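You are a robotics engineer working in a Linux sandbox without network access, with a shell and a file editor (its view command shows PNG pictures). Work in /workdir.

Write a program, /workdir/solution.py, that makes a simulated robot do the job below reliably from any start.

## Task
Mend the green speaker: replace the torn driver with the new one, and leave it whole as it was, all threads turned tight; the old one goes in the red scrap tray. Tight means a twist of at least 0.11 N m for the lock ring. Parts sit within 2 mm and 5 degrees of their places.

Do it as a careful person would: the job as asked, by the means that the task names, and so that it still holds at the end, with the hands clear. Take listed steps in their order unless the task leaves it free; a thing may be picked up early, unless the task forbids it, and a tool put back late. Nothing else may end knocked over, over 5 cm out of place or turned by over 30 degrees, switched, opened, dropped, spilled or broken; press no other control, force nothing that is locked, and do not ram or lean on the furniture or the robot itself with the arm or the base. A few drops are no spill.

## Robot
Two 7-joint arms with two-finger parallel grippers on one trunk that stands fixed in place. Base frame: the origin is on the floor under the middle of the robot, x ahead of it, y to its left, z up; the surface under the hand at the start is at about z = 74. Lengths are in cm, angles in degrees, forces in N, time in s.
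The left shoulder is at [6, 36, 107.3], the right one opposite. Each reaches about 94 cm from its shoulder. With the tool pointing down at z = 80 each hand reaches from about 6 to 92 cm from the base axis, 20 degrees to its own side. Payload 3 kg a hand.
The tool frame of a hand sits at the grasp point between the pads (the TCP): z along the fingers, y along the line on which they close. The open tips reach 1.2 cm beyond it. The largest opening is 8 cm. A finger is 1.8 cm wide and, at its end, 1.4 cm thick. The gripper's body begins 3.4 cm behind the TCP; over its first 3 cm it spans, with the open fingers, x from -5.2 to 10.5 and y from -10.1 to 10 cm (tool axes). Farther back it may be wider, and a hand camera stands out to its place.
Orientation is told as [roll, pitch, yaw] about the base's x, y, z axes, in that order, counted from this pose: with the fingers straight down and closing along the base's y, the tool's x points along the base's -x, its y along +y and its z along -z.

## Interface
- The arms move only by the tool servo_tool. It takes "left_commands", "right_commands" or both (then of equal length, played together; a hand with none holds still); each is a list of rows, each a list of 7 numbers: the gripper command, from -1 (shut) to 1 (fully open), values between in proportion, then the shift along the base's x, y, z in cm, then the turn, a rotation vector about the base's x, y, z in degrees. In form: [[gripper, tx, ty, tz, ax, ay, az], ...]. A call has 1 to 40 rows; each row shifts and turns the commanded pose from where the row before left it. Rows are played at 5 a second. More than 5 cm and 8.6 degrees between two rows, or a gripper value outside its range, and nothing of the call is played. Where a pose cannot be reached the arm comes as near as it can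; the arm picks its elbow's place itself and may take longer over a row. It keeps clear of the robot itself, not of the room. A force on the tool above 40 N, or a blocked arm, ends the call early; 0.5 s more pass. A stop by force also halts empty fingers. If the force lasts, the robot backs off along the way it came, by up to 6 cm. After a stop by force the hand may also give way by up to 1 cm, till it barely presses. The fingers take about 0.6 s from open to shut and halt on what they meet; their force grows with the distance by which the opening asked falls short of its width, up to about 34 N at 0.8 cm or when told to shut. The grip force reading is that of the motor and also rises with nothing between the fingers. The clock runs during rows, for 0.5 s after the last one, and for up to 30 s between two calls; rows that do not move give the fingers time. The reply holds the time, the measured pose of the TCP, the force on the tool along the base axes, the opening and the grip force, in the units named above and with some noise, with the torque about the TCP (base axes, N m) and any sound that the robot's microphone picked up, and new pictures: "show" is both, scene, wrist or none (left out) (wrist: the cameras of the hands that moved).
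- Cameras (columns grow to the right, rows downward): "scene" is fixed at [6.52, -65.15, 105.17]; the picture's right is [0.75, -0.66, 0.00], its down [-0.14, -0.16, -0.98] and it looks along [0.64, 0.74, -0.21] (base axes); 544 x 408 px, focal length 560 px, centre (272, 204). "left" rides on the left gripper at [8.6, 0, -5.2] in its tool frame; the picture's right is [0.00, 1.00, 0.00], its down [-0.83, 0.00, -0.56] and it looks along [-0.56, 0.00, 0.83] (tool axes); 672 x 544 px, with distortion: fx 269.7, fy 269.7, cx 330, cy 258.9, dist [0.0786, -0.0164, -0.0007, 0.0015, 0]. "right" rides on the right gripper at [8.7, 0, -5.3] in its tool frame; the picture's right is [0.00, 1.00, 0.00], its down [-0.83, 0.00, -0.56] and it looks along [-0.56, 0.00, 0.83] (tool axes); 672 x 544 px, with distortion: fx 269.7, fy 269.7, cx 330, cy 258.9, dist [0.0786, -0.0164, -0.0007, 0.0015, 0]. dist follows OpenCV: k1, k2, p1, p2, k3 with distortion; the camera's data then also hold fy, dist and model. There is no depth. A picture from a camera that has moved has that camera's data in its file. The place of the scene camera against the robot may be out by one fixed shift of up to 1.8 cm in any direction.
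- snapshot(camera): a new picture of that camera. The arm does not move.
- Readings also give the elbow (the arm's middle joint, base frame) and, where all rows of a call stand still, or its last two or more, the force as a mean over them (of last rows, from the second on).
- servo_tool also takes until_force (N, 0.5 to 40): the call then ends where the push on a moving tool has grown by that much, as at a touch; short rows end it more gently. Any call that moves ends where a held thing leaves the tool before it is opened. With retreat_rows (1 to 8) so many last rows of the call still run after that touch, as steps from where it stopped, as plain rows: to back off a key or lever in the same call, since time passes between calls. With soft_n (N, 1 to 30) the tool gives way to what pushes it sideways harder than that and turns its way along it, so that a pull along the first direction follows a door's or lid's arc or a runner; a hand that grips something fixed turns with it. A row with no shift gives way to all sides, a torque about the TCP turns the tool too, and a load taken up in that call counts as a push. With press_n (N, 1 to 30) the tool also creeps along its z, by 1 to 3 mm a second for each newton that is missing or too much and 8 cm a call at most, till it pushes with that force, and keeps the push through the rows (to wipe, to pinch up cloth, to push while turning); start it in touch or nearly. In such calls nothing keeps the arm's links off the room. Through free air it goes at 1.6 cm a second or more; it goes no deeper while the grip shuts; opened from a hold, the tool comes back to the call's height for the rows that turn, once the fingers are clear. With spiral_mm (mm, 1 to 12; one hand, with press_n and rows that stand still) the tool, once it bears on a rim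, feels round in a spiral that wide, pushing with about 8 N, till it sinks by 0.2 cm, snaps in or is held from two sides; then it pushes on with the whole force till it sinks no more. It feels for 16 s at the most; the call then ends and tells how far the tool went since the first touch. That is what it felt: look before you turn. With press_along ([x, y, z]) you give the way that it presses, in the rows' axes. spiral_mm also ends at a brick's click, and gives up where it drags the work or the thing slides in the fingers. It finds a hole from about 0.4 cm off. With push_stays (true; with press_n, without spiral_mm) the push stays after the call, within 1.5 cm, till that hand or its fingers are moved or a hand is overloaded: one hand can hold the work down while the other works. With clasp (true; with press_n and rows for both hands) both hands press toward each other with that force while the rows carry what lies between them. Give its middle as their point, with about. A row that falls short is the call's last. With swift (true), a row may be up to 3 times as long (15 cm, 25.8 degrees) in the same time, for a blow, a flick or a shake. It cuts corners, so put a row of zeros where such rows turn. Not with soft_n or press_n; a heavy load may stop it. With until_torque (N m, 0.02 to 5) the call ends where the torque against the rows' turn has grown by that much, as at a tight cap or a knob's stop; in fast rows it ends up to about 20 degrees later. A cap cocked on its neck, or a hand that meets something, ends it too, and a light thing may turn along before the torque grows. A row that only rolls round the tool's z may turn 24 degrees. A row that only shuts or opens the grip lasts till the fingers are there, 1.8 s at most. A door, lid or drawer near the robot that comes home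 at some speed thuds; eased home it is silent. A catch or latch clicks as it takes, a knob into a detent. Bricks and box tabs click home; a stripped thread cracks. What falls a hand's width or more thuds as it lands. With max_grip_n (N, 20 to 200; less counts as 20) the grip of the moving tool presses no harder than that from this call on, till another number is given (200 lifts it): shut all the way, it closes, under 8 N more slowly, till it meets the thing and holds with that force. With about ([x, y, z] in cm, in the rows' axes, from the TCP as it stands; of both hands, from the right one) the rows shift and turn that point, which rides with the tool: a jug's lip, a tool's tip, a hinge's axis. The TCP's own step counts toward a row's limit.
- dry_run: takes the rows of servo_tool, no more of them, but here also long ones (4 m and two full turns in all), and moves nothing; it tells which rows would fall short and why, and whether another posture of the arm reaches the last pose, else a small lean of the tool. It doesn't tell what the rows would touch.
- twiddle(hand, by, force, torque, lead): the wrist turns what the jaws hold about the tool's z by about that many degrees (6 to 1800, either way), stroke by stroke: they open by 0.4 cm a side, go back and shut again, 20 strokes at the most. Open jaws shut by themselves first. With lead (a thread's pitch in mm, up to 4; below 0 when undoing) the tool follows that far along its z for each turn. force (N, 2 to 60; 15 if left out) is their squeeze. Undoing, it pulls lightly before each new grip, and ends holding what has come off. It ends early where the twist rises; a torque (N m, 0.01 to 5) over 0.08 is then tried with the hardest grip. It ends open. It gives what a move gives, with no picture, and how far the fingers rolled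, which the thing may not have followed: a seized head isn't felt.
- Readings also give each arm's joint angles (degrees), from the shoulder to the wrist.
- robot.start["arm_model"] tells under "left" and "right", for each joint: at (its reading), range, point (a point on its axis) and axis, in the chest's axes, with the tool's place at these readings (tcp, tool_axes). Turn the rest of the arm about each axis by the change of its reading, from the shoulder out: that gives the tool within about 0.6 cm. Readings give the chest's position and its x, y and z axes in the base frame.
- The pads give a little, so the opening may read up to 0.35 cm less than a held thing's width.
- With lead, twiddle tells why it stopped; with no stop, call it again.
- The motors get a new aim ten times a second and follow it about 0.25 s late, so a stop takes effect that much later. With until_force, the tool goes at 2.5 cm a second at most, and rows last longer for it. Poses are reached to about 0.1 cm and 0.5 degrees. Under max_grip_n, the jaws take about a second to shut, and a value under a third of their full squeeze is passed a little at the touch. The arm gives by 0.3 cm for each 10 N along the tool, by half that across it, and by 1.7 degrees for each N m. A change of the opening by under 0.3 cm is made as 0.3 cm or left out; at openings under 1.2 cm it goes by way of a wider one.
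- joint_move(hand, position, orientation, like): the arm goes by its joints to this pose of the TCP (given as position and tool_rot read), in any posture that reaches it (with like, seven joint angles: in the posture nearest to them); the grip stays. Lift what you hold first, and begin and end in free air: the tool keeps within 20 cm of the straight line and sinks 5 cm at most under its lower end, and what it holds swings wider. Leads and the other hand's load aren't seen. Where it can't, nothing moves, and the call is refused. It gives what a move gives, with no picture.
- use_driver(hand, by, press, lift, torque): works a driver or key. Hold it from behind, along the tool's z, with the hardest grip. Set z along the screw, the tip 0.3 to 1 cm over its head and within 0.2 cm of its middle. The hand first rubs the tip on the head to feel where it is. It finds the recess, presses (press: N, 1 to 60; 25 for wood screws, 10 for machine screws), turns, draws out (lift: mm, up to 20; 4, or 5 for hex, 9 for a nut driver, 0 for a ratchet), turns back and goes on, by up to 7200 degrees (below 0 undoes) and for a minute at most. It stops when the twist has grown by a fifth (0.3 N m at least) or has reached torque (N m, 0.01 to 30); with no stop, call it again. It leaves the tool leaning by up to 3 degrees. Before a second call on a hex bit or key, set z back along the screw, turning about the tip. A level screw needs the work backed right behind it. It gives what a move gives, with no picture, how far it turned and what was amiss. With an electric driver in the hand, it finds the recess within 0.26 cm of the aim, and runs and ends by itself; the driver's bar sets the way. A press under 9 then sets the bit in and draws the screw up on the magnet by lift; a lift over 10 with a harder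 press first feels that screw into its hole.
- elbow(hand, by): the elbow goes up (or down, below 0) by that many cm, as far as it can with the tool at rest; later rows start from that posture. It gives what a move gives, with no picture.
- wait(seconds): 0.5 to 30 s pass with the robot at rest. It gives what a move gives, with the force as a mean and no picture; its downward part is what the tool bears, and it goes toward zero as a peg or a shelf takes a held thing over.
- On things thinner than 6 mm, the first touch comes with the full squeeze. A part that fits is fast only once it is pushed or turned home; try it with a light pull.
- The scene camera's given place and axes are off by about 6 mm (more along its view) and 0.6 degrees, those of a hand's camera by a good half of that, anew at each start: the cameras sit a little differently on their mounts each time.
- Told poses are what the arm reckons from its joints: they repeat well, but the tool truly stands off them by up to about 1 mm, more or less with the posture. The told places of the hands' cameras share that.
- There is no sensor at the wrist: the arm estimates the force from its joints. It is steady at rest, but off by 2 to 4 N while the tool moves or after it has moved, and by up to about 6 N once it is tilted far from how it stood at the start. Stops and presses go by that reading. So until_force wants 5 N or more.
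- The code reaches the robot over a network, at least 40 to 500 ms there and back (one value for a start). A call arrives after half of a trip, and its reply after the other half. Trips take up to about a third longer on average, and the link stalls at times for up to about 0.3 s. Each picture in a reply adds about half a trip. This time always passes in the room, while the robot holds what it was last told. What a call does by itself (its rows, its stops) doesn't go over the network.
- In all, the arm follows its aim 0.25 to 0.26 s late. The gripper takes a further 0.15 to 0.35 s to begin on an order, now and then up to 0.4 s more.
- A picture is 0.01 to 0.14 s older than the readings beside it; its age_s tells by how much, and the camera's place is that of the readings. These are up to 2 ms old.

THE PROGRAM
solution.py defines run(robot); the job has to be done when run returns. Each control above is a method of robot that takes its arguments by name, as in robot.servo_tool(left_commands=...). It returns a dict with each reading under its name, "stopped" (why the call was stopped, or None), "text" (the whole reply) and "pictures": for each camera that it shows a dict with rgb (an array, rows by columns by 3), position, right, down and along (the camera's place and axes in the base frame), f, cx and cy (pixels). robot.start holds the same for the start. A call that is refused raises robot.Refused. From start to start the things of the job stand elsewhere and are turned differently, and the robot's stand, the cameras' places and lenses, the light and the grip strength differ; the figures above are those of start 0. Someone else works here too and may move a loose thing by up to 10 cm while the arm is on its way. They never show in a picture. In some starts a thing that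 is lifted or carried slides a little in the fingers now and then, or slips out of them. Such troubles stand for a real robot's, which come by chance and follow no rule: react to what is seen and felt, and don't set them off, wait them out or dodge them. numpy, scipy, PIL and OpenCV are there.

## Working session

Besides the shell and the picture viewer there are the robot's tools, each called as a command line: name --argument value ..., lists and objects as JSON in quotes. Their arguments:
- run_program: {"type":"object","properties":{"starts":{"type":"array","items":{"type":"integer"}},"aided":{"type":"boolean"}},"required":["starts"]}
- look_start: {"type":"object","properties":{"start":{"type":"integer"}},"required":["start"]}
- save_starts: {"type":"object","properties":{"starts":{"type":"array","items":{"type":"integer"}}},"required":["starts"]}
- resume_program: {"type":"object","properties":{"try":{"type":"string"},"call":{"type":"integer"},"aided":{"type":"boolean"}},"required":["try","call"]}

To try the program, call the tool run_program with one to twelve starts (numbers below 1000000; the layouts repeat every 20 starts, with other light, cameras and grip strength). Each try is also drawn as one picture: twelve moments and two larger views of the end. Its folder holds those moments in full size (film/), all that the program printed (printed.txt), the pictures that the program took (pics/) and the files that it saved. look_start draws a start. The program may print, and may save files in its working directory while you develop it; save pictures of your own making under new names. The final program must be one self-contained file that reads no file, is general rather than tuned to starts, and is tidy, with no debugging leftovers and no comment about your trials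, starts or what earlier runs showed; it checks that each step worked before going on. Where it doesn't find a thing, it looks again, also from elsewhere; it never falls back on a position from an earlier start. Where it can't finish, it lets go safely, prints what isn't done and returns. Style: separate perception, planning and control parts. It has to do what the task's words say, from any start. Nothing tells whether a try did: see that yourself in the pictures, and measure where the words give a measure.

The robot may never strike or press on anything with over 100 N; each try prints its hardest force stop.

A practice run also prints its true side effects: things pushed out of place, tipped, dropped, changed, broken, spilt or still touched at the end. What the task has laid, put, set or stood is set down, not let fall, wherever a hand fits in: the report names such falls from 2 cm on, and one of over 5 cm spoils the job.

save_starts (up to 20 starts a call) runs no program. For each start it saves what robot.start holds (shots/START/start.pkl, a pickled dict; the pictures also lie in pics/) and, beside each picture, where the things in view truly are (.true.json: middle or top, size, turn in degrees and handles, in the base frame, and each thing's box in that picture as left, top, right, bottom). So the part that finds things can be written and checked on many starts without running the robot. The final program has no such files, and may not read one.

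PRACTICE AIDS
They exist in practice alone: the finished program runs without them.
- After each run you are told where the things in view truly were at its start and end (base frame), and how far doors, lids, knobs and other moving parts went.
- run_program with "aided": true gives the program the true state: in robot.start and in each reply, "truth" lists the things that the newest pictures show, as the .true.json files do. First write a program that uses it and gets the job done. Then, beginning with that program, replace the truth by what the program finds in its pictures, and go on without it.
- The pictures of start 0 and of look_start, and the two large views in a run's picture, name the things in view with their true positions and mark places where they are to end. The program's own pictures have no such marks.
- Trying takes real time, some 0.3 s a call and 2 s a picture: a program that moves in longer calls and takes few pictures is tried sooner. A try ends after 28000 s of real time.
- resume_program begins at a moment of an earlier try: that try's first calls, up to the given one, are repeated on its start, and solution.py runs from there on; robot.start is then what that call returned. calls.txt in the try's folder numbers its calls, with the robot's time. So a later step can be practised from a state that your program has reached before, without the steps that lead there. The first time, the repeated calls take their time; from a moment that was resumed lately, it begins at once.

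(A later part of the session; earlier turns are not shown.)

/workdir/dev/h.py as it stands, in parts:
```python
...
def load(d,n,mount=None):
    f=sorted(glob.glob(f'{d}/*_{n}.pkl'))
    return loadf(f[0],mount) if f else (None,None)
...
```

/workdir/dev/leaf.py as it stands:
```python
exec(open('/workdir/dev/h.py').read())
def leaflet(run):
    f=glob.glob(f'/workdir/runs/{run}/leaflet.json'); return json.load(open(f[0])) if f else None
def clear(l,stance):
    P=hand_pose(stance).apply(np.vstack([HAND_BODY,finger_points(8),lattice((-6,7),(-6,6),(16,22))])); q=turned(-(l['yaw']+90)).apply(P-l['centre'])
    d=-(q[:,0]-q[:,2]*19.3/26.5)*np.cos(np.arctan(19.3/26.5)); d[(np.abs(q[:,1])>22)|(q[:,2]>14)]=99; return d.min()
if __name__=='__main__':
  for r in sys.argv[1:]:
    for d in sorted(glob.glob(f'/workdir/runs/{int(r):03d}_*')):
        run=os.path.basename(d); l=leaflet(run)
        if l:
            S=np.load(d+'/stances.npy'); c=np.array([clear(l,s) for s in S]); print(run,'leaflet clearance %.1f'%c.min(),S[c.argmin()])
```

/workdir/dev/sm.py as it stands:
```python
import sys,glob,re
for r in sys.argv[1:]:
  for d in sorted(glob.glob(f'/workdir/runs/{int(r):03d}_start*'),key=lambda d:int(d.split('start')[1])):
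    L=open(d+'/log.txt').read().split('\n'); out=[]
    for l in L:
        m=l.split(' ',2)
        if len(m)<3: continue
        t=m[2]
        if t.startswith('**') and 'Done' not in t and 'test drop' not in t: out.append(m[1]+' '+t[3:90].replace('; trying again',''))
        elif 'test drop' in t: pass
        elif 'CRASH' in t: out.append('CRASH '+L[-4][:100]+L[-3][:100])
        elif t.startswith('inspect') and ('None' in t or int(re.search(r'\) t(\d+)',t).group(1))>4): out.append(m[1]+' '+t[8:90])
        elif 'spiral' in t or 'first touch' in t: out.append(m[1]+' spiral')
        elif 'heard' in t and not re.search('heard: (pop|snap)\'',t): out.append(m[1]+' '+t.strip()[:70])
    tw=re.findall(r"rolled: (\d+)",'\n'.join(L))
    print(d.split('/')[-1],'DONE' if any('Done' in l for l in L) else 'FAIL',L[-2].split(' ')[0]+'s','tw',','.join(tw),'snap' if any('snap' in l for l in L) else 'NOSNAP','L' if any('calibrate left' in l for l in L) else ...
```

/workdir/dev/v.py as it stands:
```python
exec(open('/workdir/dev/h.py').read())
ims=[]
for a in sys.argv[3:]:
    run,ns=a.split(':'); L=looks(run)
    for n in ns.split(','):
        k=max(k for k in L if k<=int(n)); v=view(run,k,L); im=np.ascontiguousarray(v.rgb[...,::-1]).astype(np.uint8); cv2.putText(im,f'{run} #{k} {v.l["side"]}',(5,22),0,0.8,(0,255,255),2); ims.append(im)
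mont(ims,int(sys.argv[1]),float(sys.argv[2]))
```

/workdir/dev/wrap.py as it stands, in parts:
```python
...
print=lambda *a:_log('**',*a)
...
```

run_program --starts '[102,103,105,106]' --aided true

```text
start 102: the program ran to its end; ended at 403 s after 185 calls; force stops 0; side effects: none; picture: runs/041_start102/film.png
truly, at the start (base frame, cm): new driver middle [58.5, -14.8, 75.3], turned -70.0 degrees; green grille middle [64.5, 2.0, 79.0], turned -90.0 degrees; scrap top [72.5, 19.0, 74.4], turned -90.0 degrees; red plug middle [59.0, 26.0, 74.5], turned 180.0 degrees; red plug middle [55.0, 25.2, 74.5], turned 180.0 degrees; red plug middle [63.0, 25.6, 74.5], turned 180.0 degrees; red scrap tray middle [72.5, 19.0, 75.5], turned -90.0 degrees; red audio lead middle [55.0, 40.6, 74.2]; red audio lead middle [59.0, 41.4, 74.2]; red audio lead middle [63.0, 41.0, 74.2]
truly, at the end (base frame, cm): new driver middle [58.5, -14.8, 75.3], turned -71.0 degrees; orange gasket middle [61.2, 3.4, 76.8], turned -86.0 degrees; lock ring middle [55.5, 1.1, 74.8], turned 89.0 degrees; green grille middle [53.7, -10.8, 75.1], turned 179.0 degrees; torn driver middle [64.5, 2.0, 77.9], turned -85.0 degrees; scrap top [72.5, 19.0, 74.4], turned -90.0 degrees; red audio lead middle [55.0, 40.6, 74.2]; red audio lead middle [59.0, 41.4, 74.2]; red audio lead middle [63.0, 41.0, 74.2]; red plug middle [55.0, 25.2, 74.5], turned 180.0 degrees; red plug middle [59.0, 26.0, 74.5], turned 180.0 degrees

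start 103: the program ran to its end; ended at 644 s after 252 calls; force stops 0; side effects: mend ring on the floor; picture: runs/041_start103/film.png
truly, at the start (base frame, cm): new driver middle [78.6, -18.4, 75.3], turned -180.0 degrees; green grille middle [69.5, -8.0, 79.0], turned -90.0 degrees; scrap top [77.5, 9.0, 74.4], turned -90.0 degrees; red plug middle [60.0, 15.2, 74.5], turned -180.0 degrees; red plug middle [64.0, 16.0, 74.5], turned -180.0 degrees; red plug middle [68.0, 15.6, 74.5], turned -180.0 degrees; red audio lead middle [60.0, 30.6, 74.2]; red audio lead middle [64.0, 31.4, 74.2]; red audio lead middle [68.0, 31.0, 74.2]; red scrap tray middle [77.5, 9.0, 75.5], turned -90.0 degrees; red plug middle [60.0, 46.0, 74.5], turned 0.0 degrees
truly, at the end (base frame, cm): new driver middle [78.6, -18.4, 75.3], turned -180.0 degrees; orange gasket middle [69.5, -8.0, 79.2], turned -90.0 degrees; green grille middle [61.0, -7.0, 75.1], turned 89.0 degrees; torn driver middle [69.5, -8.0, 77.9], turned -90.0 degrees; scrap top [77.5, 9.0, 74.4], turned -90.0 degrees; slim white plug middle [58.0, 52.0, 74.4], turned -180.0 degrees; red plug middle [60.0, 46.0, 74.5], turned 0.0 degrees; slim white plug middle [62.0, 51.4, 74.4], turned -180.0 degrees; red plug middle [64.0, 46.8, 74.5], turned 0.0 degrees; slim white plug middle [66.0, 51.8, 74.4], turned -180.0 degrees; red audio lead middle [60.0, 30.6, 74.2]; red plug middle [68.0, 46.4, 74.5], turned 0.0 degrees; red audio lead middle [64.0, 31.4, 74.2]

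start 105: the program ran to its end; ended at 864 s after 415 calls; force stops 0; side effects: none; picture: runs/041_start105/film.png
truly, at the start (base frame, cm): new driver middle [61.1, -24.0, 75.3], turned 161.0 degrees; green grille middle [59.5, -8.0, 79.0], turned -90.0 degrees; scrap top [67.5, 9.0, 74.4], turned -90.0 degrees; red plug middle [58.0, 15.6, 74.5], turned 180.0 degrees; red scrap tray middle [67.5, 9.0, 75.5], turned -90.0 degrees; red plug middle [54.0, 16.0, 74.5], turned 180.0 degrees; red plug middle [50.0, 15.2, 74.5], turned 180.0 degrees; red audio lead middle [58.0, 31.0, 74.2]; red audio lead middle [54.0, 31.4, 74.2]; red audio lead middle [50.0, 30.6, 74.2]; leaflet middle [93.9, -0.3, 87.3], turned -99.0 degrees; red plug middle [58.0, 46.4, 74.5], turned 0.0 degrees
truly, at the end (base frame, cm): new driver middle [61.1, -24.0, 75.3], turned 161.0 degrees; orange gasket middle [49.9, 1.2, 74.2], turned 130.0 degrees; lock ring middle [50.6, -19.0, 74.8], turned 83.0 degrees; green grille middle [49.5, -7.9, 75.1], turned -90.0 degrees; torn driver middle [62.0, 0.5, 75.5], turned -82.0 degrees; scrap top [69.3, 8.8, 74.4], turned -77.0 degrees; red audio lead middle [50.0, 30.6, 74.2]; red audio lead middle [54.0, 31.4, 74.2]; red audio lead middle [58.0, 31.0, 74.2]

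start 106: the program ran to its end; ended at 287 s after 118 calls; force stops 0; side effects: none; picture: runs/041_start106/film.png
truly, at the start (base frame, cm): new driver middle [63.4, -9.2, 75.3], turned 41.0 degrees; green grille middle [59.5, 7.0, 79.0], turned -90.0 degrees; scrap top [67.5, 24.0, 74.4], turned -90.0 degrees; red plug middle [58.0, 30.6, 74.5], turned -180.0 degrees; red plug middle [54.0, 31.0, 74.5], turned -180.0 degrees; red scrap tray middle [67.5, 24.0, 75.5], turned -90.0 degrees; red plug middle [50.0, 30.2, 74.5], turned -180.0 degrees; red audio lead middle [58.0, 46.0, 74.2]; red audio lead middle [54.0, 46.4, 74.2]; red audio lead middle [50.0, 45.6, 74.2]; leaflet middle [90.8, 16.7, 87.3], turned -82.0 degrees; red plug middle [58.0, 61.4, 74.5], turned 0.0 degrees; red plug middle [54.0, 61.8, 74.5], turned 0.0 degrees; red plug middle [50.0, 61.0, 74.5], turned 0.0 degrees; slim white plug middle [56.0, 66.8, 74.4], turned -180.0 degrees; slim white plug middle [52.0, 66.4, 74.4], turned -180.0 degrees
truly, at the end (base frame, cm): new driver middle [63.4, -9.2, 75.3], turned 41.0 degrees; orange gasket middle [59.5, 7.0, 79.2], turned -90.0 degrees; lock ring middle [48.9, -5.9, 76.3], turned 90.0 degrees; green grille middle [49.5, 7.1, 75.1], turned -89.0 degrees; torn driver middle [59.5, 7.0, 77.9], turned -90.0 degrees; scrap top [67.5, 24.0, 74.4], turned -90.0 degrees; red audio lead middle [50.0, 45.6, 74.2]; red audio lead middle [54.0, 46.4, 74.2]; red plug middle [50.0, 61.0, 74.5], turned 0.0 degrees; red audio lead middle [58.0, 46.0, 74.2]; red plug middle [54.0, 61.8, 74.5], turned 0.0 degrees; red plug middle [50.0, 30.2, 74.5], turned -180.0 degrees; red plug middle [54.0, 31.0, 74.5], turned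 -180.0 degrees; red scrap tray middle [67.5, 24.0, 75.5], turned -90.0 degrees; red plug middle [58.0, 61.4, 74.5], turned 0.0 degrees; slim white plug middle [56.0, 66.8, 74.4], turned -180.0 degrees
```

```bash
cd /workdir; python3 dev/sm.py 41; python3 dev/leaf.py 41
```

```text
041_start102 FAIL 403s tw  snap L #34 DROP grille (-6.02,-0.02,8.32)(0,0,0); #45 grille (-12.69,-1.83,1.17) t179 y-174 s0.64 | true (0.0,0.0,7.7) t0; #75 grille (-10.10,9.29,3.28) t90 y-150 s0.98 | true (-10.1,9.3,3.3) t90; #161 DROP gasket (-6.00,5.19,7.72)(-0,-0,-0); #171 gasket None | true (-3.3,1.4,2.8) t74; #181 Stopped: the gasket is not to be found. Not done: take off the gasket, put the torn dri
041_start103 FAIL 644s tw  snap  #32 DROP grille (-5.99,-0.02,8.18)(0,-0,-0); #44 grille (-9.99,1.58,1.15) t180 y-13 s0.99 | true (0.0,0.0,7.8) t0; #54 grille: stopped in row 9 (right hand): the held thing left the tool; the commanded pose; #73 grille None | true (-9.9,1.5,1.1) t180; #85 grille (-9.89,1.45,1.13) t180 y-13 s0.95 | true (-9.9,1.5,1.1) t180; #119 grille (-8.85,-12.35,2.76) t90 y99 s0.83 | true (-8.8,-12.3,2.8) t90; #158 DROP lock ring (-3.34,-1.41,8.32)(-0,0,240); #159 ~ servo_t ['heard: thud'] (0,-1,1); #170 lock ring None | true (50.6,174.3,-73.2) t180; #183 lock ring None | true (50.6,174.3,-73.2) t180; #197 lock ring None | true (50.6,174.3,-73.2) t180; #205 lock ring None | true (50.6,174.3,-73.2) t180; #216 lock ring None | true (50.6,174.3,-73.2) t180; #229 lock ring None | true (50.6,174.3,-73.2) t180; #239 lock ring None | true (50.6,174.3,-73.2) t180; #248 lock ring None | true (50.6,174.3,-73.2) t180; #248 Stopped: the lock ring is not to be found. Not done: take off the lock ring, take off t
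041_start105 FAIL 864s tw  snap L #83 DROP gasket (-4.42,6.06,7.67)(0,0,-0); #93 gasket (-0.91,0.89,5.16) t38 y13 s0.79 | true (-0.9,0.9,5.1) t38; #107 gasket: the fingers missed the gasket; #119 gasket (-0.94,1.08,5.02) t33 y9 s1.00 | true (-0.9,1.1,5.0) t33; #133 gasket: the fingers missed the gasket; #146 gasket (-0.92,1.14,4.99) t32 y3 s1.00 | true (-0.9,1.2,5.0) t32; #168 gasket: the fingers missed the gasket; #180 gasket (-0.78,1.13,5.06) t32 y2 s0.99 | true (-0.9,1.2,5.0) t32; #193 gasket: the fingers missed the gasket; #206 gasket (-0.82,1.08,5.05) t32 y2 s0.97 | true (-1.0,1.1,5.0) t32; #220 gasket: the fingers missed the gasket; #232 gasket (-1.04,1.09,4.97) t32 y3 s1.00 | true (-1.0,1.1,5.0) t32; #245 gasket: the fingers missed the gasket; #257 gasket (-1.02,1.07,4.96) t32 y7 s1.00 | true (-1.0,1.1,5.0) t32; #270 gasket: the fingers missed the gasket; #282 gasket (-0.84,1.08,5.07) t32 y1 s0.97 | true (-1.0,1.1,5.0) t32; #294 gasket: the fingers missed the gasket; #307 gasket (-0.63,1.27,5.03) t33 y7 s0.98 | true (-0.6,1.3,5.0) t33; #322 ~ servo_t ['heard: thud', 'stopped in row 9 (right hand): the held thi; #322 gasket: stopped in row 9 (right hand): the held thing left the tool; the commanded pose; #346 DROP torn driver (2.65,5.59,8.46)(0,-0,0); #356 torn driver (0.66,9.76,1.86) t67 y20 s0.63 | true (1.3,9.5,1.5) t67; #371 torn driver: the fingers missed the torn driver; #384 torn driver None | true (2.5,8.5,1.5) t67; #397 torn driver None | true (2.5,8.5,1.5) t67; #407 torn driver None | true (2.5,8.5,1.5) t67; #411 Stopped: the torn driver is not to be found. Not done: put the torn driver in the tray,
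041_start106 FAIL 287s tw  snap  #59 DROP lock ring (-6.25,-7.30,8.25)(0,0,1); #70 lock ring (-6.03,-12.15,0.83) t179 y-180 s0.90 | true (-6.1,-12.1,0.8) t180; #94 lock ring: the arm fell short of its goal; #97 lock ring: the arm fell short of its goal; #100 lock ring: the arm fell short of its goal; #103 lock ring: the arm fell short of its goal; #105 lock ring: the arm fell short of its goal; #107 lock ring: the arm fell short of its goal; #109 lock ring: the arm fell short of its goal; #111 lock ring: the arm fell short of its goal; #113 lock ring: the arm fell short of its goal; #115 lock ring: the arm fell short of its goal; #116 Stopped: 12 tries with the lock ring have failed. Not done: take off the lock ring, tak; #118 The hand could not be drawn all the way back: the arm fell short of its goal.
041_start102 leaflet clearance 15.5 [ 64.41   2.04  80.9    0.6    0.2  250.3 ]
041_start103 leaflet clearance 10.7 [ 80.82 -29.15  81.37   0.     0.1    0.3 ]
041_start105 leaflet clearance 4.8 [ 80.49 -30.86  82.22   0.1   -0.1    0.1 ]
041_start106 leaflet clearance 12.5 [55.96  3.21 82.81 -0.1  55.1   0.2 ]
```

```bash
cd /workdir && sed -n '/#70 /,$p' runs/041_start106/log.txt | cut -c1-260 | head -14; sed -n '/#93 /,/#134 /p' runs/041_start105/log.txt | cut -c1-200;  sed -n '/#307 /,/#385 /p' runs/041_start105/log.txt | cut -c1-200; python3 -c "
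import numpy as np; np.set_printoptions(precision=1,suppress=True); S=np.load('runs/041_start106/stances.npy'); print(S[-32:-12])"
```

```text
187 #70 inspect lock ring (-6.03,-12.15,0.83) t179 y-180 s0.90 | true (-6.1,-12.1,0.8) t180
222 #83   grasp lock ring right (-5.87,-12.42,1.76)(-0,-25,120) gap 4.51 hold (-0.11,0.00,-0.97)
233 #86    ~ servo_t ['right hand out of reach, approached as far as the arm can: row 22 (row 22: the arm is stretched; short by 0.1 cm and 5.0 degrees)'] (1,2,-1)
243 #90   touch +0.01 F(0,1,-1) 
246 #92   let go (-10.13,-13.00,2.90)(-0,55,0)
250 #94    ~ servo_t ['right hand out of reach, approached as far as the arm can: row 5 (row 5: the arm is stretched; short by 2.6 cm and 0.0 degrees)'] (-0,3,-1)
250 #94 ** lock ring: the arm fell short of its goal; trying again
255 #97    ~ servo_t ['right hand out of reach, approached as far as the arm can: row 1 (row 1: the arm is stretched; short by 2.3 cm and 0.0 degrees)'] (1,2,-1)
255 #97 ** lock ring: the arm fell short of its goal; trying again
260 #100    ~ servo_t ['right hand out of reach, approached as far as the arm can: row 1 (row 1: the arm is stretched; short by 2.1 cm and 0.0 degrees)'] (0,1,-1)
260 #100 ** lock ring: the arm fell short of its goal; trying again
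265 #103    ~ servo_t ['right hand out of reach, approached as far as the arm can: row 1 (row 1: the arm is stretched; short by 2.2 cm and 0.0 degrees)'] (2,1,-1)
265 #103 ** lock ring: the arm fell short of its goal; trying again
268 #105    ~ servo_t ['right hand out of reach, approached as far as the arm can: row 1 (row 1: the arm is stretched; short by 2.6 cm and 0.0 degrees)'] (1,3,-1)
214 #93 inspect gasket (-0.91,0.89,5.16) t38 y13 s0.79 | true (-0.9,0.9,5.1) t38
236 #105   touch +0.14 F(-0,-0,-1) 
238 #107 ** gasket: the fingers missed the gasket; trying again
259 #119 inspect gasket (-0.94,1.08,5.02) t33 y9 s1.00 | true (-0.9,1.1,5.0) t33
283 #131   touch -0.02 F(-1,-2,1) 
286 #133 ** gasket: the fingers missed the gasket; trying again
310 #146 inspect gasket (-0.92,1.14,4.99) t32 y3 s1.00 | true (-0.9,1.2,5.0) t32
336 #159 calibrate left (59.66,-8.04,74.08) y-0.2 mount (-0.02,0.25,-0.19,-0.45,0.03,-0.07)
350 #166   touch -0.03 F(-0,0,2) 
352 #168 ** gasket: the fingers missed the gasket; trying again
373 #180 inspect gasket (-0.78,1.13,5.06) t32 y2 s0.99 | true (-0.9,1.2,5.0) t32
398 #191   touch +0.04 F(0,-0,1) 
401 #193 ** gasket: the fingers missed the gasket; trying again
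427 #206 inspect gasket (-0.82,1.08,5.05) t32 y2 s0.97 | true (-1.0,1.1,5.0) t32
455 #218   touch +0.02 F(0,-1,-1) 
458 #220 ** gasket: the fingers missed the gasket; trying again
478 #232 inspect gasket (-1.04,1.09,4.97) t32 y3 s1.00 | true (-1.0,1.1,5.0) t32
502 #243   touch -0.00 F(-1,-2,-1) 
504 #245 ** gasket: the fingers missed the gasket; trying again
527 #257 inspect gasket (-1.02,1.07,4.96) t32 y7 s1.00 | true (-1.0,1.1,5.0) t32
555 #268   touch -0.01 F(-2,1,4) 
558 #270 ** gasket: the fingers missed the gasket; trying again
577 #282 inspect gasket (-0.84,1.08,5.07) t32 y1 s0.97 | true (-1.0,1.1,5.0) t32
604 #292   touch +0.01 F(-1,-2,0) 
606 #294 ** gasket: the fingers missed the gasket; trying again
627 #307 inspect gasket (-0.63,1.27,5.03) t33 y7 s0.98 | true (-0.6,1.3,5.0) t33
647 #316   touch -0.03 F(-2,-1,-1) 
650 #318   grasp gasket right (-2.20,0.72,6.51)(-0,10,117) gap 0.17 hold (0.04,-1.64,-1.50)
660 #322    ~ servo_t ['heard: thud', 'stopped in row 9 (right hand): the held thing left the tool; the commanded pose is now the measured one'] (-0,-0,-1)
660 #322 ** gasket: stopped in row 9 (right hand): the held thing left the tool; the commanded pose is now the measured one; trying again
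670 #329 inspect gasket (-9.62,9.18,0.20) t0 y-4 s0.99 | true (-9.6,9.2,0.2) t0
677 #334 inspect torn driver (0.04,-0.03,4.75) t1 y0 s0.80 | true (0.0,0.0,3.9) t0
694 #344   grasp torn driver right (0.04,-0.06,5.73)(0,-0,0) gap 3.65 hold (-0.05,0.00,-0.98)
698 #346 ** DROP torn driver (2.65,5.59,8.46)(0,-0,0)
698 #346 ** torn driver: test drop; trying again
714 #356 inspect torn driver (0.66,9.76,1.86) t67 y20 s0.63 | true (1.3,9.5,1.5) t67
723 #358 inspect scrap tray (8.01,17.01,1.50) t0 y0 s0.97 | true (8.0,17.0,1.5) t0
749 #371 ** torn driver: the fingers missed the torn driver; trying again
776 #384 inspect torn driver None | true (2.5,8.5,1.5) t67
811 #397 inspect torn driver None | true (2.5,8.5,1.5) t67
839 #407 inspect torn driver None | true (2.5,8.5,1.5) t67
851 #411 ** Stopped: the torn driver is not to be found. Not done: put the torn driver in the tray, seat the new driver, put the gasket back, screw the lock ring tight, snap the grille on.
864 #415 cpu 68
627 #307 inspect gasket (-0.63,1.27,5.03) t33 y7 s0.98 | true (-0.6,1.3,5.0) t33
647 #316   touch -0.03 F(-2,-1,-1) 
650 #318   grasp gasket right (-2.20,0.72,6.51)(-0,10,117) gap 0.17 hold (0.04,-1.64,-1.50)
660 #322    ~ servo_t ['heard: thud', 'stopped in row 9 (right hand): the held thing left the tool; the commanded pose is now the measured one'] (-0,-0,-1)
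660 #322 ** gasket: stopped in row 9 (right hand): the held thing left the tool; the commanded pose is now the measured one; trying again
670 #329 inspect gasket (-9.62,9.18,0.20) t0 y-4 s0.99 | true (-9.6,9.2,0.2) t0
677 #334 inspect torn driver (0.04,-0.03,4.75) t1 y0 s0.80 | true (0.0,0.0,3.9) t0
694 #344   grasp torn driver right (0.04,-0.06,5.73)(0,-0,0) gap 3.65 hold (-0.05,0.00,-0.98)
698 #346 ** DROP torn driver (2.65,5.59,8.46)(0,-0,0)
698 #346 ** torn driver: test drop; trying again
714 #356 inspect torn driver (0.66,9.76,1.86) t67 y20 s0.63 | true (1.3,9.5,1.5) t67
723 #358 inspect scrap tray (8.01,17.01,1.50) t0 y0 s0.97 | true (8.0,17.0,1.5) t0
749 #371 ** torn driver: the fingers missed the torn driver; trying again
776 #384 inspect torn driver None | true (2.5,8.5,1.5) t67
811 #397 inspect torn driver None | true (2.5,8.5,1.5) t67
839 #407 inspect torn driver None | true (2.5,8.5,1.5) t67
851 #411 ** Stopped: the torn driver is not to be found. Not done: put the torn driver in the tray, seat the new driver, put the gasket back, screw the lock ring tight, snap the grille on.
864 #415 cpu 68
[[49.4 -5.9 83.5  0.4 54.9  0.9]
 [49.5 -5.9 78.3  0.3 54.9  0.4]
 [49.4 -5.9 77.6 -0.4 55.1 -0.2]
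 [49.4 -5.9 76.9 -0.4 55.1 -0.2]
 [49.4 -6.  76.9 -0.4 55.1  0.1]
 [49.4 -6.  79.9 -0.4 55.1  0.1]
 [49.4 -5.9 82.6 -0.4 55.1  0.1]
 [55.9  3.2 82.8 -0.1 55.1  0.5]
 [56.   3.2 82.8 -0.1 55.1  0.2]
 [56.   3.2 86.3 -0.1 55.1  0.2]
 [56.2  3.5 86.3 -0.1 55.   0.2]
 [56.2  3.5 86.4 -0.1 55.1  0.2]
 [56.1  3.5 89.8 -0.2 55.1  0.2]
 [56.2  3.6 89.8 -0.1 55.  -0. ]
 [56.2  3.6 89.8 -0.2 55.1 -0. ]
 [56.2  3.6 93.3 -0.1 55.1 -0. ]
 [56.2  3.6 93.3 -0.1 55.  -0. ]
 [56.   3.5 96.7 -0.2 55.1  0. ]
 [56.   3.5 96.7 -0.1 55.1  0. ]
 [55.8  3.5 98.8 -0.6 54.6 -0.4]]
```

```bash
cd /workdir && python3 - <<'E'
import numpy as np; np.set_printoptions(precision=1,suppress=True); S=np.load('runs/041_start105/stances.npy')-(59.5,-8,74,0,0,0); i=[k for k,s in enumerate(S) if abs(s[1]-9.7)<1.5 and abs(s[0]-.6)<1.5 and s[2]<4][0]; print(S[i-7:i+6])
E
python3 dev/v.py 3 0.8 041_start105:352,356,376,384 041_start102:167,171
```

```text
[[ -5.1   0.1  24.1   0.1  -0.4   0.3]
 [ -4.9  -0.   24.    0.2   0.4   0.3]
 [ -4.9  -0.   24.    0.2   0.4  -0. ]
 [ -0.1   0.   24.    0.2   0.4  -0. ]
 [ -0.    0.   24.    0.1  55.  170.4]
 [  0.1   9.9   6.9   0.2  55.  170.3]
 [  0.1   9.9   6.7   0.1  55.  170.3]
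 [  0.1   9.8   2.6  -0.7  55.  169.6]
 [  0.    9.9   2.7   0.3  55.  170.5]
 [  0.1   9.8   2.6   0.2  55.  170.4]
 [  0.1   9.9   2.6   0.2  55.  170.4]
 [  0.1   9.9   2.7  -0.2  54.8 170.1]
 [  0.1   9.9   2.7  -0.2  54.8 170.1]]
```

View /workdir/view/a.png

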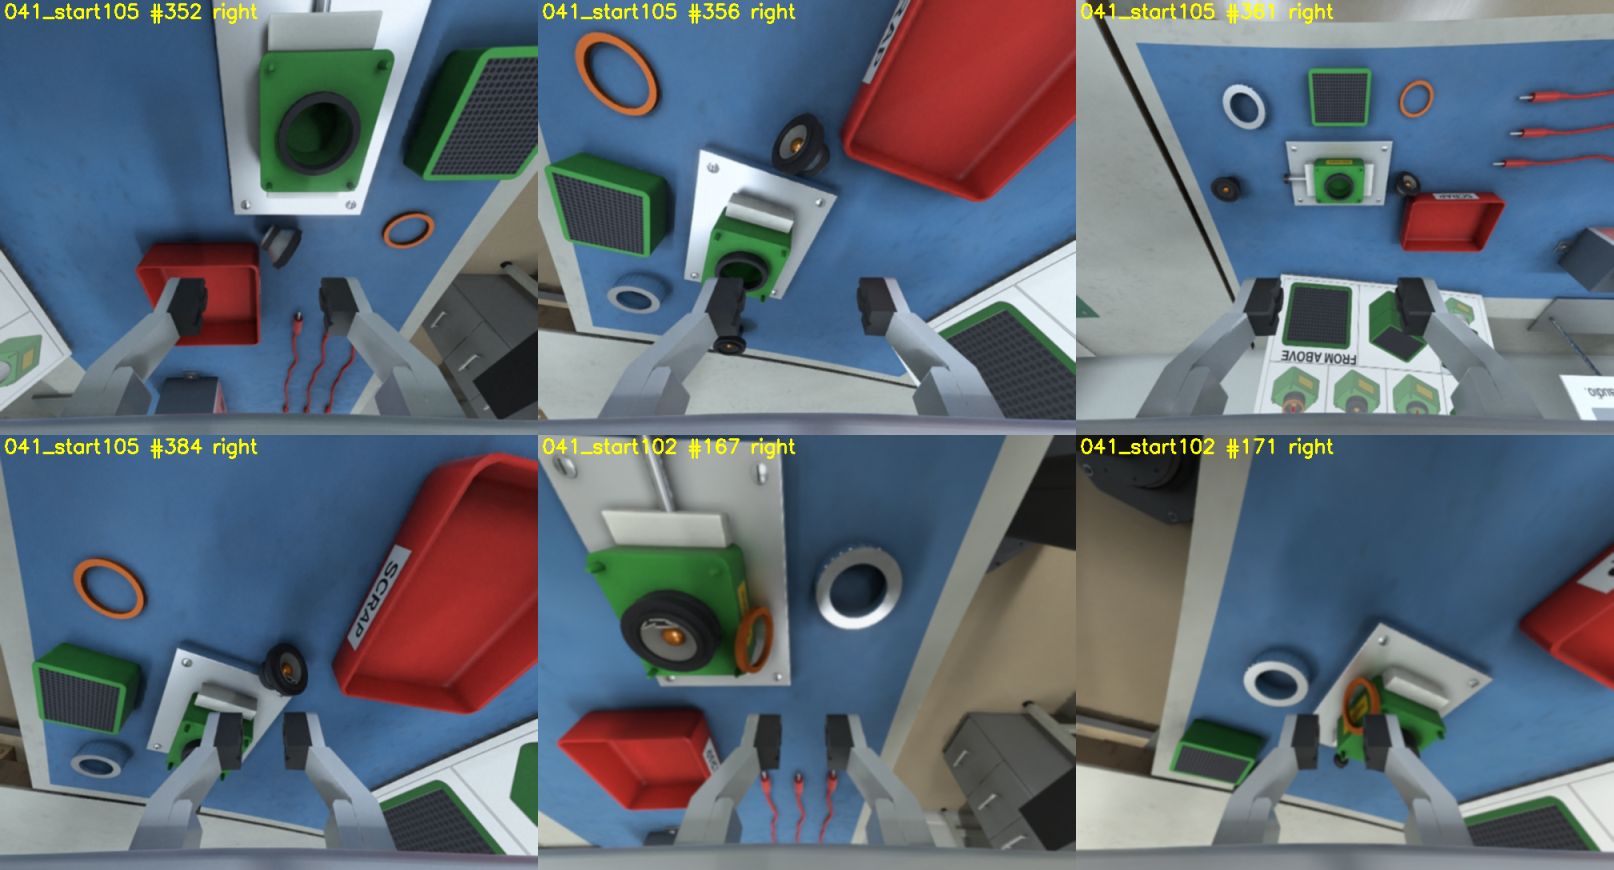

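```bash
cd /workdir; wc -l src/*.py; cat src/1_head.py; cat mk.sh
```

```text
  236 src/1_head.py
  234 src/2_perception.py
  219 src/3_planning.py
  637 src/4_control.py
 1326 total
"""Replace the torn driver of the green speaker.

Grille, lock ring and gasket come off and are parked on the mat, the torn driver goes into the scrap tray,
and the speaker is rebuilt round the new one. Lengths are in cm, angles in degrees, forces in N.
"""
from collections import Counter
from contextlib import suppress
from dataclasses import dataclass, replace
from functools import cached_property

import cv2
import numpy as np
from scipy.optimize import least_squares
from scipy.spatial.transform import Rotation

# ======================================================================================================
# Geometry
# ======================================================================================================

UP = np.array([0.0, 0.0, 1.0])
NOMINAL_TABLE = 74.0

# The hand's frame is the TCP's, turned so that z is up and the camera towards -x when the fingers point down.
TIP = 1.2
CAMERA = np.array([-8.7, 0.0, 5.3])
FINGER_HALF_WIDTH = 0.9
FINGER_LEVELS = (-TIP, 1.0, 3.4)
FINGER_INSIDE = (0.0, 0.0, 1.2)
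FINGER_OUTSIDE = (1.4, 1.7, 4.4)


def unit(vector):
    return vector / np.maximum(np.linalg.norm(vector, axis=-1, keepdims=True), 1e-9)


def wrap(angle, period=360.0):
    return (angle + period / 2) % period - period / 2


def bearing(vector):
    return np.degrees(np.arctan2(vector[1], vector[0]))


def apart(one, other):
    """Horizontal distance between two places."""
    return np.linalg.norm(np.subtract(one, other)[..., :2], axis=-1)


def turned(yaw, pitch=0.0, roll=0.0):
    return Rotation.from_euler("xyz", [roll, pitch, yaw], degrees=True)


def lattice(*axes):
    return np.stack(np.meshgrid(*axes, indexing="ij"), -1).reshape(-1, len(axes)).astype(float)


@dataclass(frozen=True)
class Pose:
    place: np.ndarray
    turn: Rotation

    def __mul__(self, other):
        return Pose(self.apply(other.place), self.turn * other.turn)

    def inv(self):
        return Pose(-self.turn.inv().apply(self.place), self.turn.inv())

    def apply(self, points):
        return np.asarray(points, float) @ self.turn.as_matrix().T + self.place

    def shifted(self, shift):
        return Pose(self.place + shift, self.turn)

    @property
    def axis(self):
        return self.turn.apply(UP)

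    @property
    def tilt(self):
        return np.degrees(np.arccos(np.clip(self.axis[2], -1, 1)))

    @property
    def yaw(self):
        return bearing(self.turn.apply([1.0, 0.0, 0.0]))


# ======================================================================================================
# Models of the things
# ======================================================================================================

GREEN, ORANGE, PALE, DARK, RED, SHINY = range(6)   # shiny metal is pale where it mirrors the ceiling
OUT, IN, TOP, BOTTOM = (1, 0), (-1, 0), (0, 1), (0, -1)


def circle(count=48):
    """An outline: its core points and the outward direction at each."""
    angle = np.arange(count) * 2 * np.pi / count
    return np.zeros((count, 3)), np.c_[np.cos(angle), np.sin(angle), np.zeros(count)]


def rectangle(half_x, half_y, count=12):
    """An outline of four straight sides that stop short of the corners."""
    along = np.linspace(-0.8, 0.8, count)[:, None]
    x, y = np.eye(3)[:2]
    sides = [(s * x, half_x, y * half_y) for s in (1, -1)] + [(s * y, half_y, x * half_x) for s in (1, -1)]
    return (np.vstack([out * half + along * span for out, half, span in sides]),
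            np.vstack([np.tile(out, (count, 1)) for out, _, _ in sides]))


def loop(outline, offset, z):
    core, out = outline
    return core + offset * out + z * UP


def border(outline, offset, z, face, inward, colour, hidden_face=None):
    """Edge elements (point, tangent, face normal, normal that must look away, colour) round a coloured face."""
    out = outline[1]
    normal, towards, away = (a * out + b * UP for a, b in (face, inward, hidden_face or np.negative(face)))
    return np.c_[loop(outline, offset, z), np.cross(normal, towards), normal, away, np.full(len(out), colour)]


def corner(outline, offset, z, one, other, colour):
    """Edge elements of a square corner, which shows as an outline where just one of its faces is in sight."""
    return np.vstack([border(outline, offset, z, a, np.negative(b), colour, b)
                      for a, b in ((one, other), (other, one))])


def spots(outline, offset, z, colour, present=True, face=TOP):
    """Points (place, colour, sign, face normal) at which a colour has to be present, or absent."""
    points = loop(outline, offset, z)
    return np.c_[points, np.full((len(points), 2), (colour, 1 if present else -1)), face[0] * outline[1] + face[1] * UP]


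@dataclass(frozen=True, eq=False)
class Thing:
    """A rigid shape about its own origin, which for a part is the middle of the band it is gripped by."""
    name: str
    edges: np.ndarray
    spots: np.ndarray
    hull: np.ndarray
    symmetry: float = 0.0   # the turn after which it looks the same; 0 if it is round
    widths: tuple = ()      # between the pads, the usual one first
    opening: float = 0.0    # of the fingers on their way to it
    grip: tuple = (0.0, 0.0, 0.0)   # the TCP's place when it is gripped
    seat: float = 0.0       # the origin's height over the table in the whole speaker
    stem: float = 0.0       # the z of the band it is gripped by when it lies upside down

    def spots_for(self, turn):
        """The spots that face upward."""
        return self.spots[turn.apply(self.spots[:, 5:])[:, 2] > 0.3]

    @cached_property
    def has_back(self):
        return (self.spots[:, 7] < 0).any()

    @cached_property
    def foot(self):
        return -self.hull[:, 2].min()

    @cached_property
    def radius(self):
        return apart(self.hull, 0).max()


def box_hull(half_x, half_y, low, high):
    return lattice(np.linspace(-half_x, half_x, 5), np.linspace(-half_y, half_y, 5), (low, high))


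def round_hull(*rims):
    return np.vstack([loop(circle(16), radius, z) for radius, z in rims])


def driver(name):
    return Thing(
        name,
        edges=np.vstack([DRIVER_FACE, corner(circle(), 1.89, -0.25, BOTTOM, OUT, DARK),
                         border(circle(24), 1.1, -2.13, BOTTOM, IN, PALE)]),
        spots=np.vstack([spots(circle(10), 1.6, 0.25, DARK), spots(circle(4), 0.15, 0.1, ORANGE),
                         spots(circle(6), 2.4, 0.0, DARK, False),
                         spots(circle(12), 1.85, 0.0, DARK, face=OUT), spots(circle(12), 2.6, 0.0, DARK, False, OUT),
                         spots(circle(8), 0.7, -2.13, PALE, face=BOTTOM), spots(circle(10), 1.72, -0.25, DARK, face=BOTTOM),
                         spots(circle(6), 2.4, 0.0, DARK, False, BOTTOM)]),
        hull=round_hull((1.9, 0.25), (1.9, -0.25), (1.5, 0.47), (1.1, -2.13)),
        widths=(3.7, 2.3), opening=6.0, grip=(0.0, 0.0, 0.97), seat=4.75, stem=-1.8)


DRIVER_FACE = np.vstack([corner(circle(), 1.89, 0.25, TOP, OUT, DARK), border(circle(24), 0.39, 0.05, TOP, IN, ORANGE)])
TORN, NEW = driver("torn driver"), driver("new driver")
DRIVERS = (TORN, NEW)
SEATED_DRIVER = replace(NEW, edges=DRIVER_FACE)   # the flange's lower rim does not show against the black neck
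GRILLE = Thing(
    "grille",
    edges=np.vstack([border(rectangle(2.38, 2.88), 0, 1.15, TOP, OUT, GREEN),
                     corner(rectangle(2.77, 3.27, 6), 0, 1.15, TOP, OUT, GREEN),
                     border(rectangle(2.77, 3.27), 0, -1.15, BOTTOM, IN, GREEN, OUT)]),
    spots=np.vstack([spots(rectangle(2.6, 3.1, 3), 0, 1.15, GREEN), spots(rectangle(1.9, 2.4, 2), 0, 1.15, DARK),
                     spots(rectangle(2.6, 3.1, 2), 0, -1.15, GREEN, face=BOTTOM), spots(circle(4), 1.0, 0.0, GREEN, face=BOTTOM),
                     spots(rectangle(3.6, 4.1, 2), 0, 0.0, GREEN, False, BOTTOM),
                     *(spots(rectangle(2.8, 3.3, 3), 0, z, GREEN, z < 1.15, OUT) for z in (-0.8, 0.8, 1.8))]),
    hull=box_hull(2.8, 3.3, -1.15, 1.15), symmetry=180, widths=(6.58, 5.58), opening=8.0, grip=(0.0, 0.0, 0.47), seat=4.95)
RING = Thing(
    "lock ring",
    edges=np.vstack([border(circle(), 2.3, 0.8, TOP, IN, SHINY), border(circle(), 1.56, 0.8, TOP, OUT, SHINY),
                     border(circle(), 2.3, -0.8, BOTTOM, IN, SHINY),
                     border(circle(), 2.3, 0.8, OUT, BOTTOM, SHINY), border(circle(), 2.3, -0.8, OUT, TOP, SHINY),
                     border(circle(), 1.56, 0.8, IN, BOTTOM, SHINY, BOTTOM), border(circle(), 1.95, -0.8, IN, TOP, SHINY, TOP)]),
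    spots=np.vstack([spots(circle(10), 1.93, 0.8, PALE), spots(circle(6), 1.1, 0.8, PALE, False),
                     spots(circle(6), 2.75, 0.8, PALE, False),
                     spots(circle(10), 2.12, -0.8, PALE, face=BOTTOM), spots(circle(6), 0.6, 0.8, PALE, False, BOTTOM),
                     spots(circle(6), 2.75, -0.8, PALE, False, BOTTOM),
                     *(spots(circle(16), 2.3, z, PALE, abs(z) < 0.8, OUT) for z in (-1.05, -0.5, 0.5, 1.05))]),
    hull=round_hull((2.3, 0.8), (2.3, -0.8)), widths=(4.5,), opening=6.4, grip=(0.0, 0.0, 1.0), seat=4.9)
GASKET = Thing(
    "gasket",
    edges=np.vstack([corner(circle(), 1.9, 0.2, TOP, OUT, ORANGE), corner(circle(), 1.51, 0.2, TOP, IN, ORANGE),
                     corner(circle(), 1.9, -0.2, BOTTOM, OUT, ORANGE)]),
    spots=np.vstack([spots(circle(12), 1.7, 0.15, ORANGE), spots(circle(4), 0.9, 0.0, ORANGE, False)]),
    hull=round_hull((1.9, 0.2), (1.9, -0.2)), widths=(0.42,), opening=1.9, grip=(0.0, 1.65, 1.15), seat=5.2)
TRAY = Thing(
    "scrap tray",
    edges=np.vstack([corner(rectangle(4.94, 6.45), 0, 1.5, TOP, OUT, RED),
                     corner(rectangle(4.94, 6.45, 2), 0, -1.35, BOTTOM, OUT, RED)]),
    spots=np.vstack([spots(rectangle(4.3, 5.8, 3), 0, 1.5, RED), spots(rectangle(5.8, 7.3, 3), 0, 1.5, RED, False)]),
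    hull=box_hull(5.0, 6.5, -1.5, 1.5), symmetry=180)
TRAY_WALL = 0.4
LIES_ON = {GASKET: NEW, RING: GASKET, GRILLE: RING}

# The clamped speaker, about the point of the table under its axis: boxes (x from, to, y from, to, top) and its neck.
FIXTURE_EDGES = np.vstack([border(rectangle(4.96, 6.96), 0, 0.97, TOP, IN, PALE),
                           corner(rectangle(2.77, 3.27), 0, 3.77, TOP, OUT, GREEN)])
FIXTURE = [(-5.0, 5.0, -7.0, 7.0, 1.0), (-2.5, 2.5, -4.5, 4.5, 2.6), (-0.3, 0.3, -7.0, 0.0, 2.3),
           (-0.6, 0.6, -7.9, -7.0, 2.6), (-2.8, 2.8, -3.3, 3.3, 3.8)]
PEGS = [(x - 0.2, x + 0.2, y - 0.2, y + 0.2, 4.4) for x in (-2.25, 2.25) for y in (-2.75, 2.75)]
NECK_RADIUS, BORE_RADIUS, NECK_TOP, BORE_FLOOR = 1.9, 1.5, 4.5, 1.5


#!/bin/bash
cd /workdir; cat src/[0-9]_*.py > solution.py; [ "$1" = final ] || cat dev/wrap.py $2 >> solution.py; python3 -c "import ast;ast.parse(open('solution.py').read())" && wc -l solution.py
```

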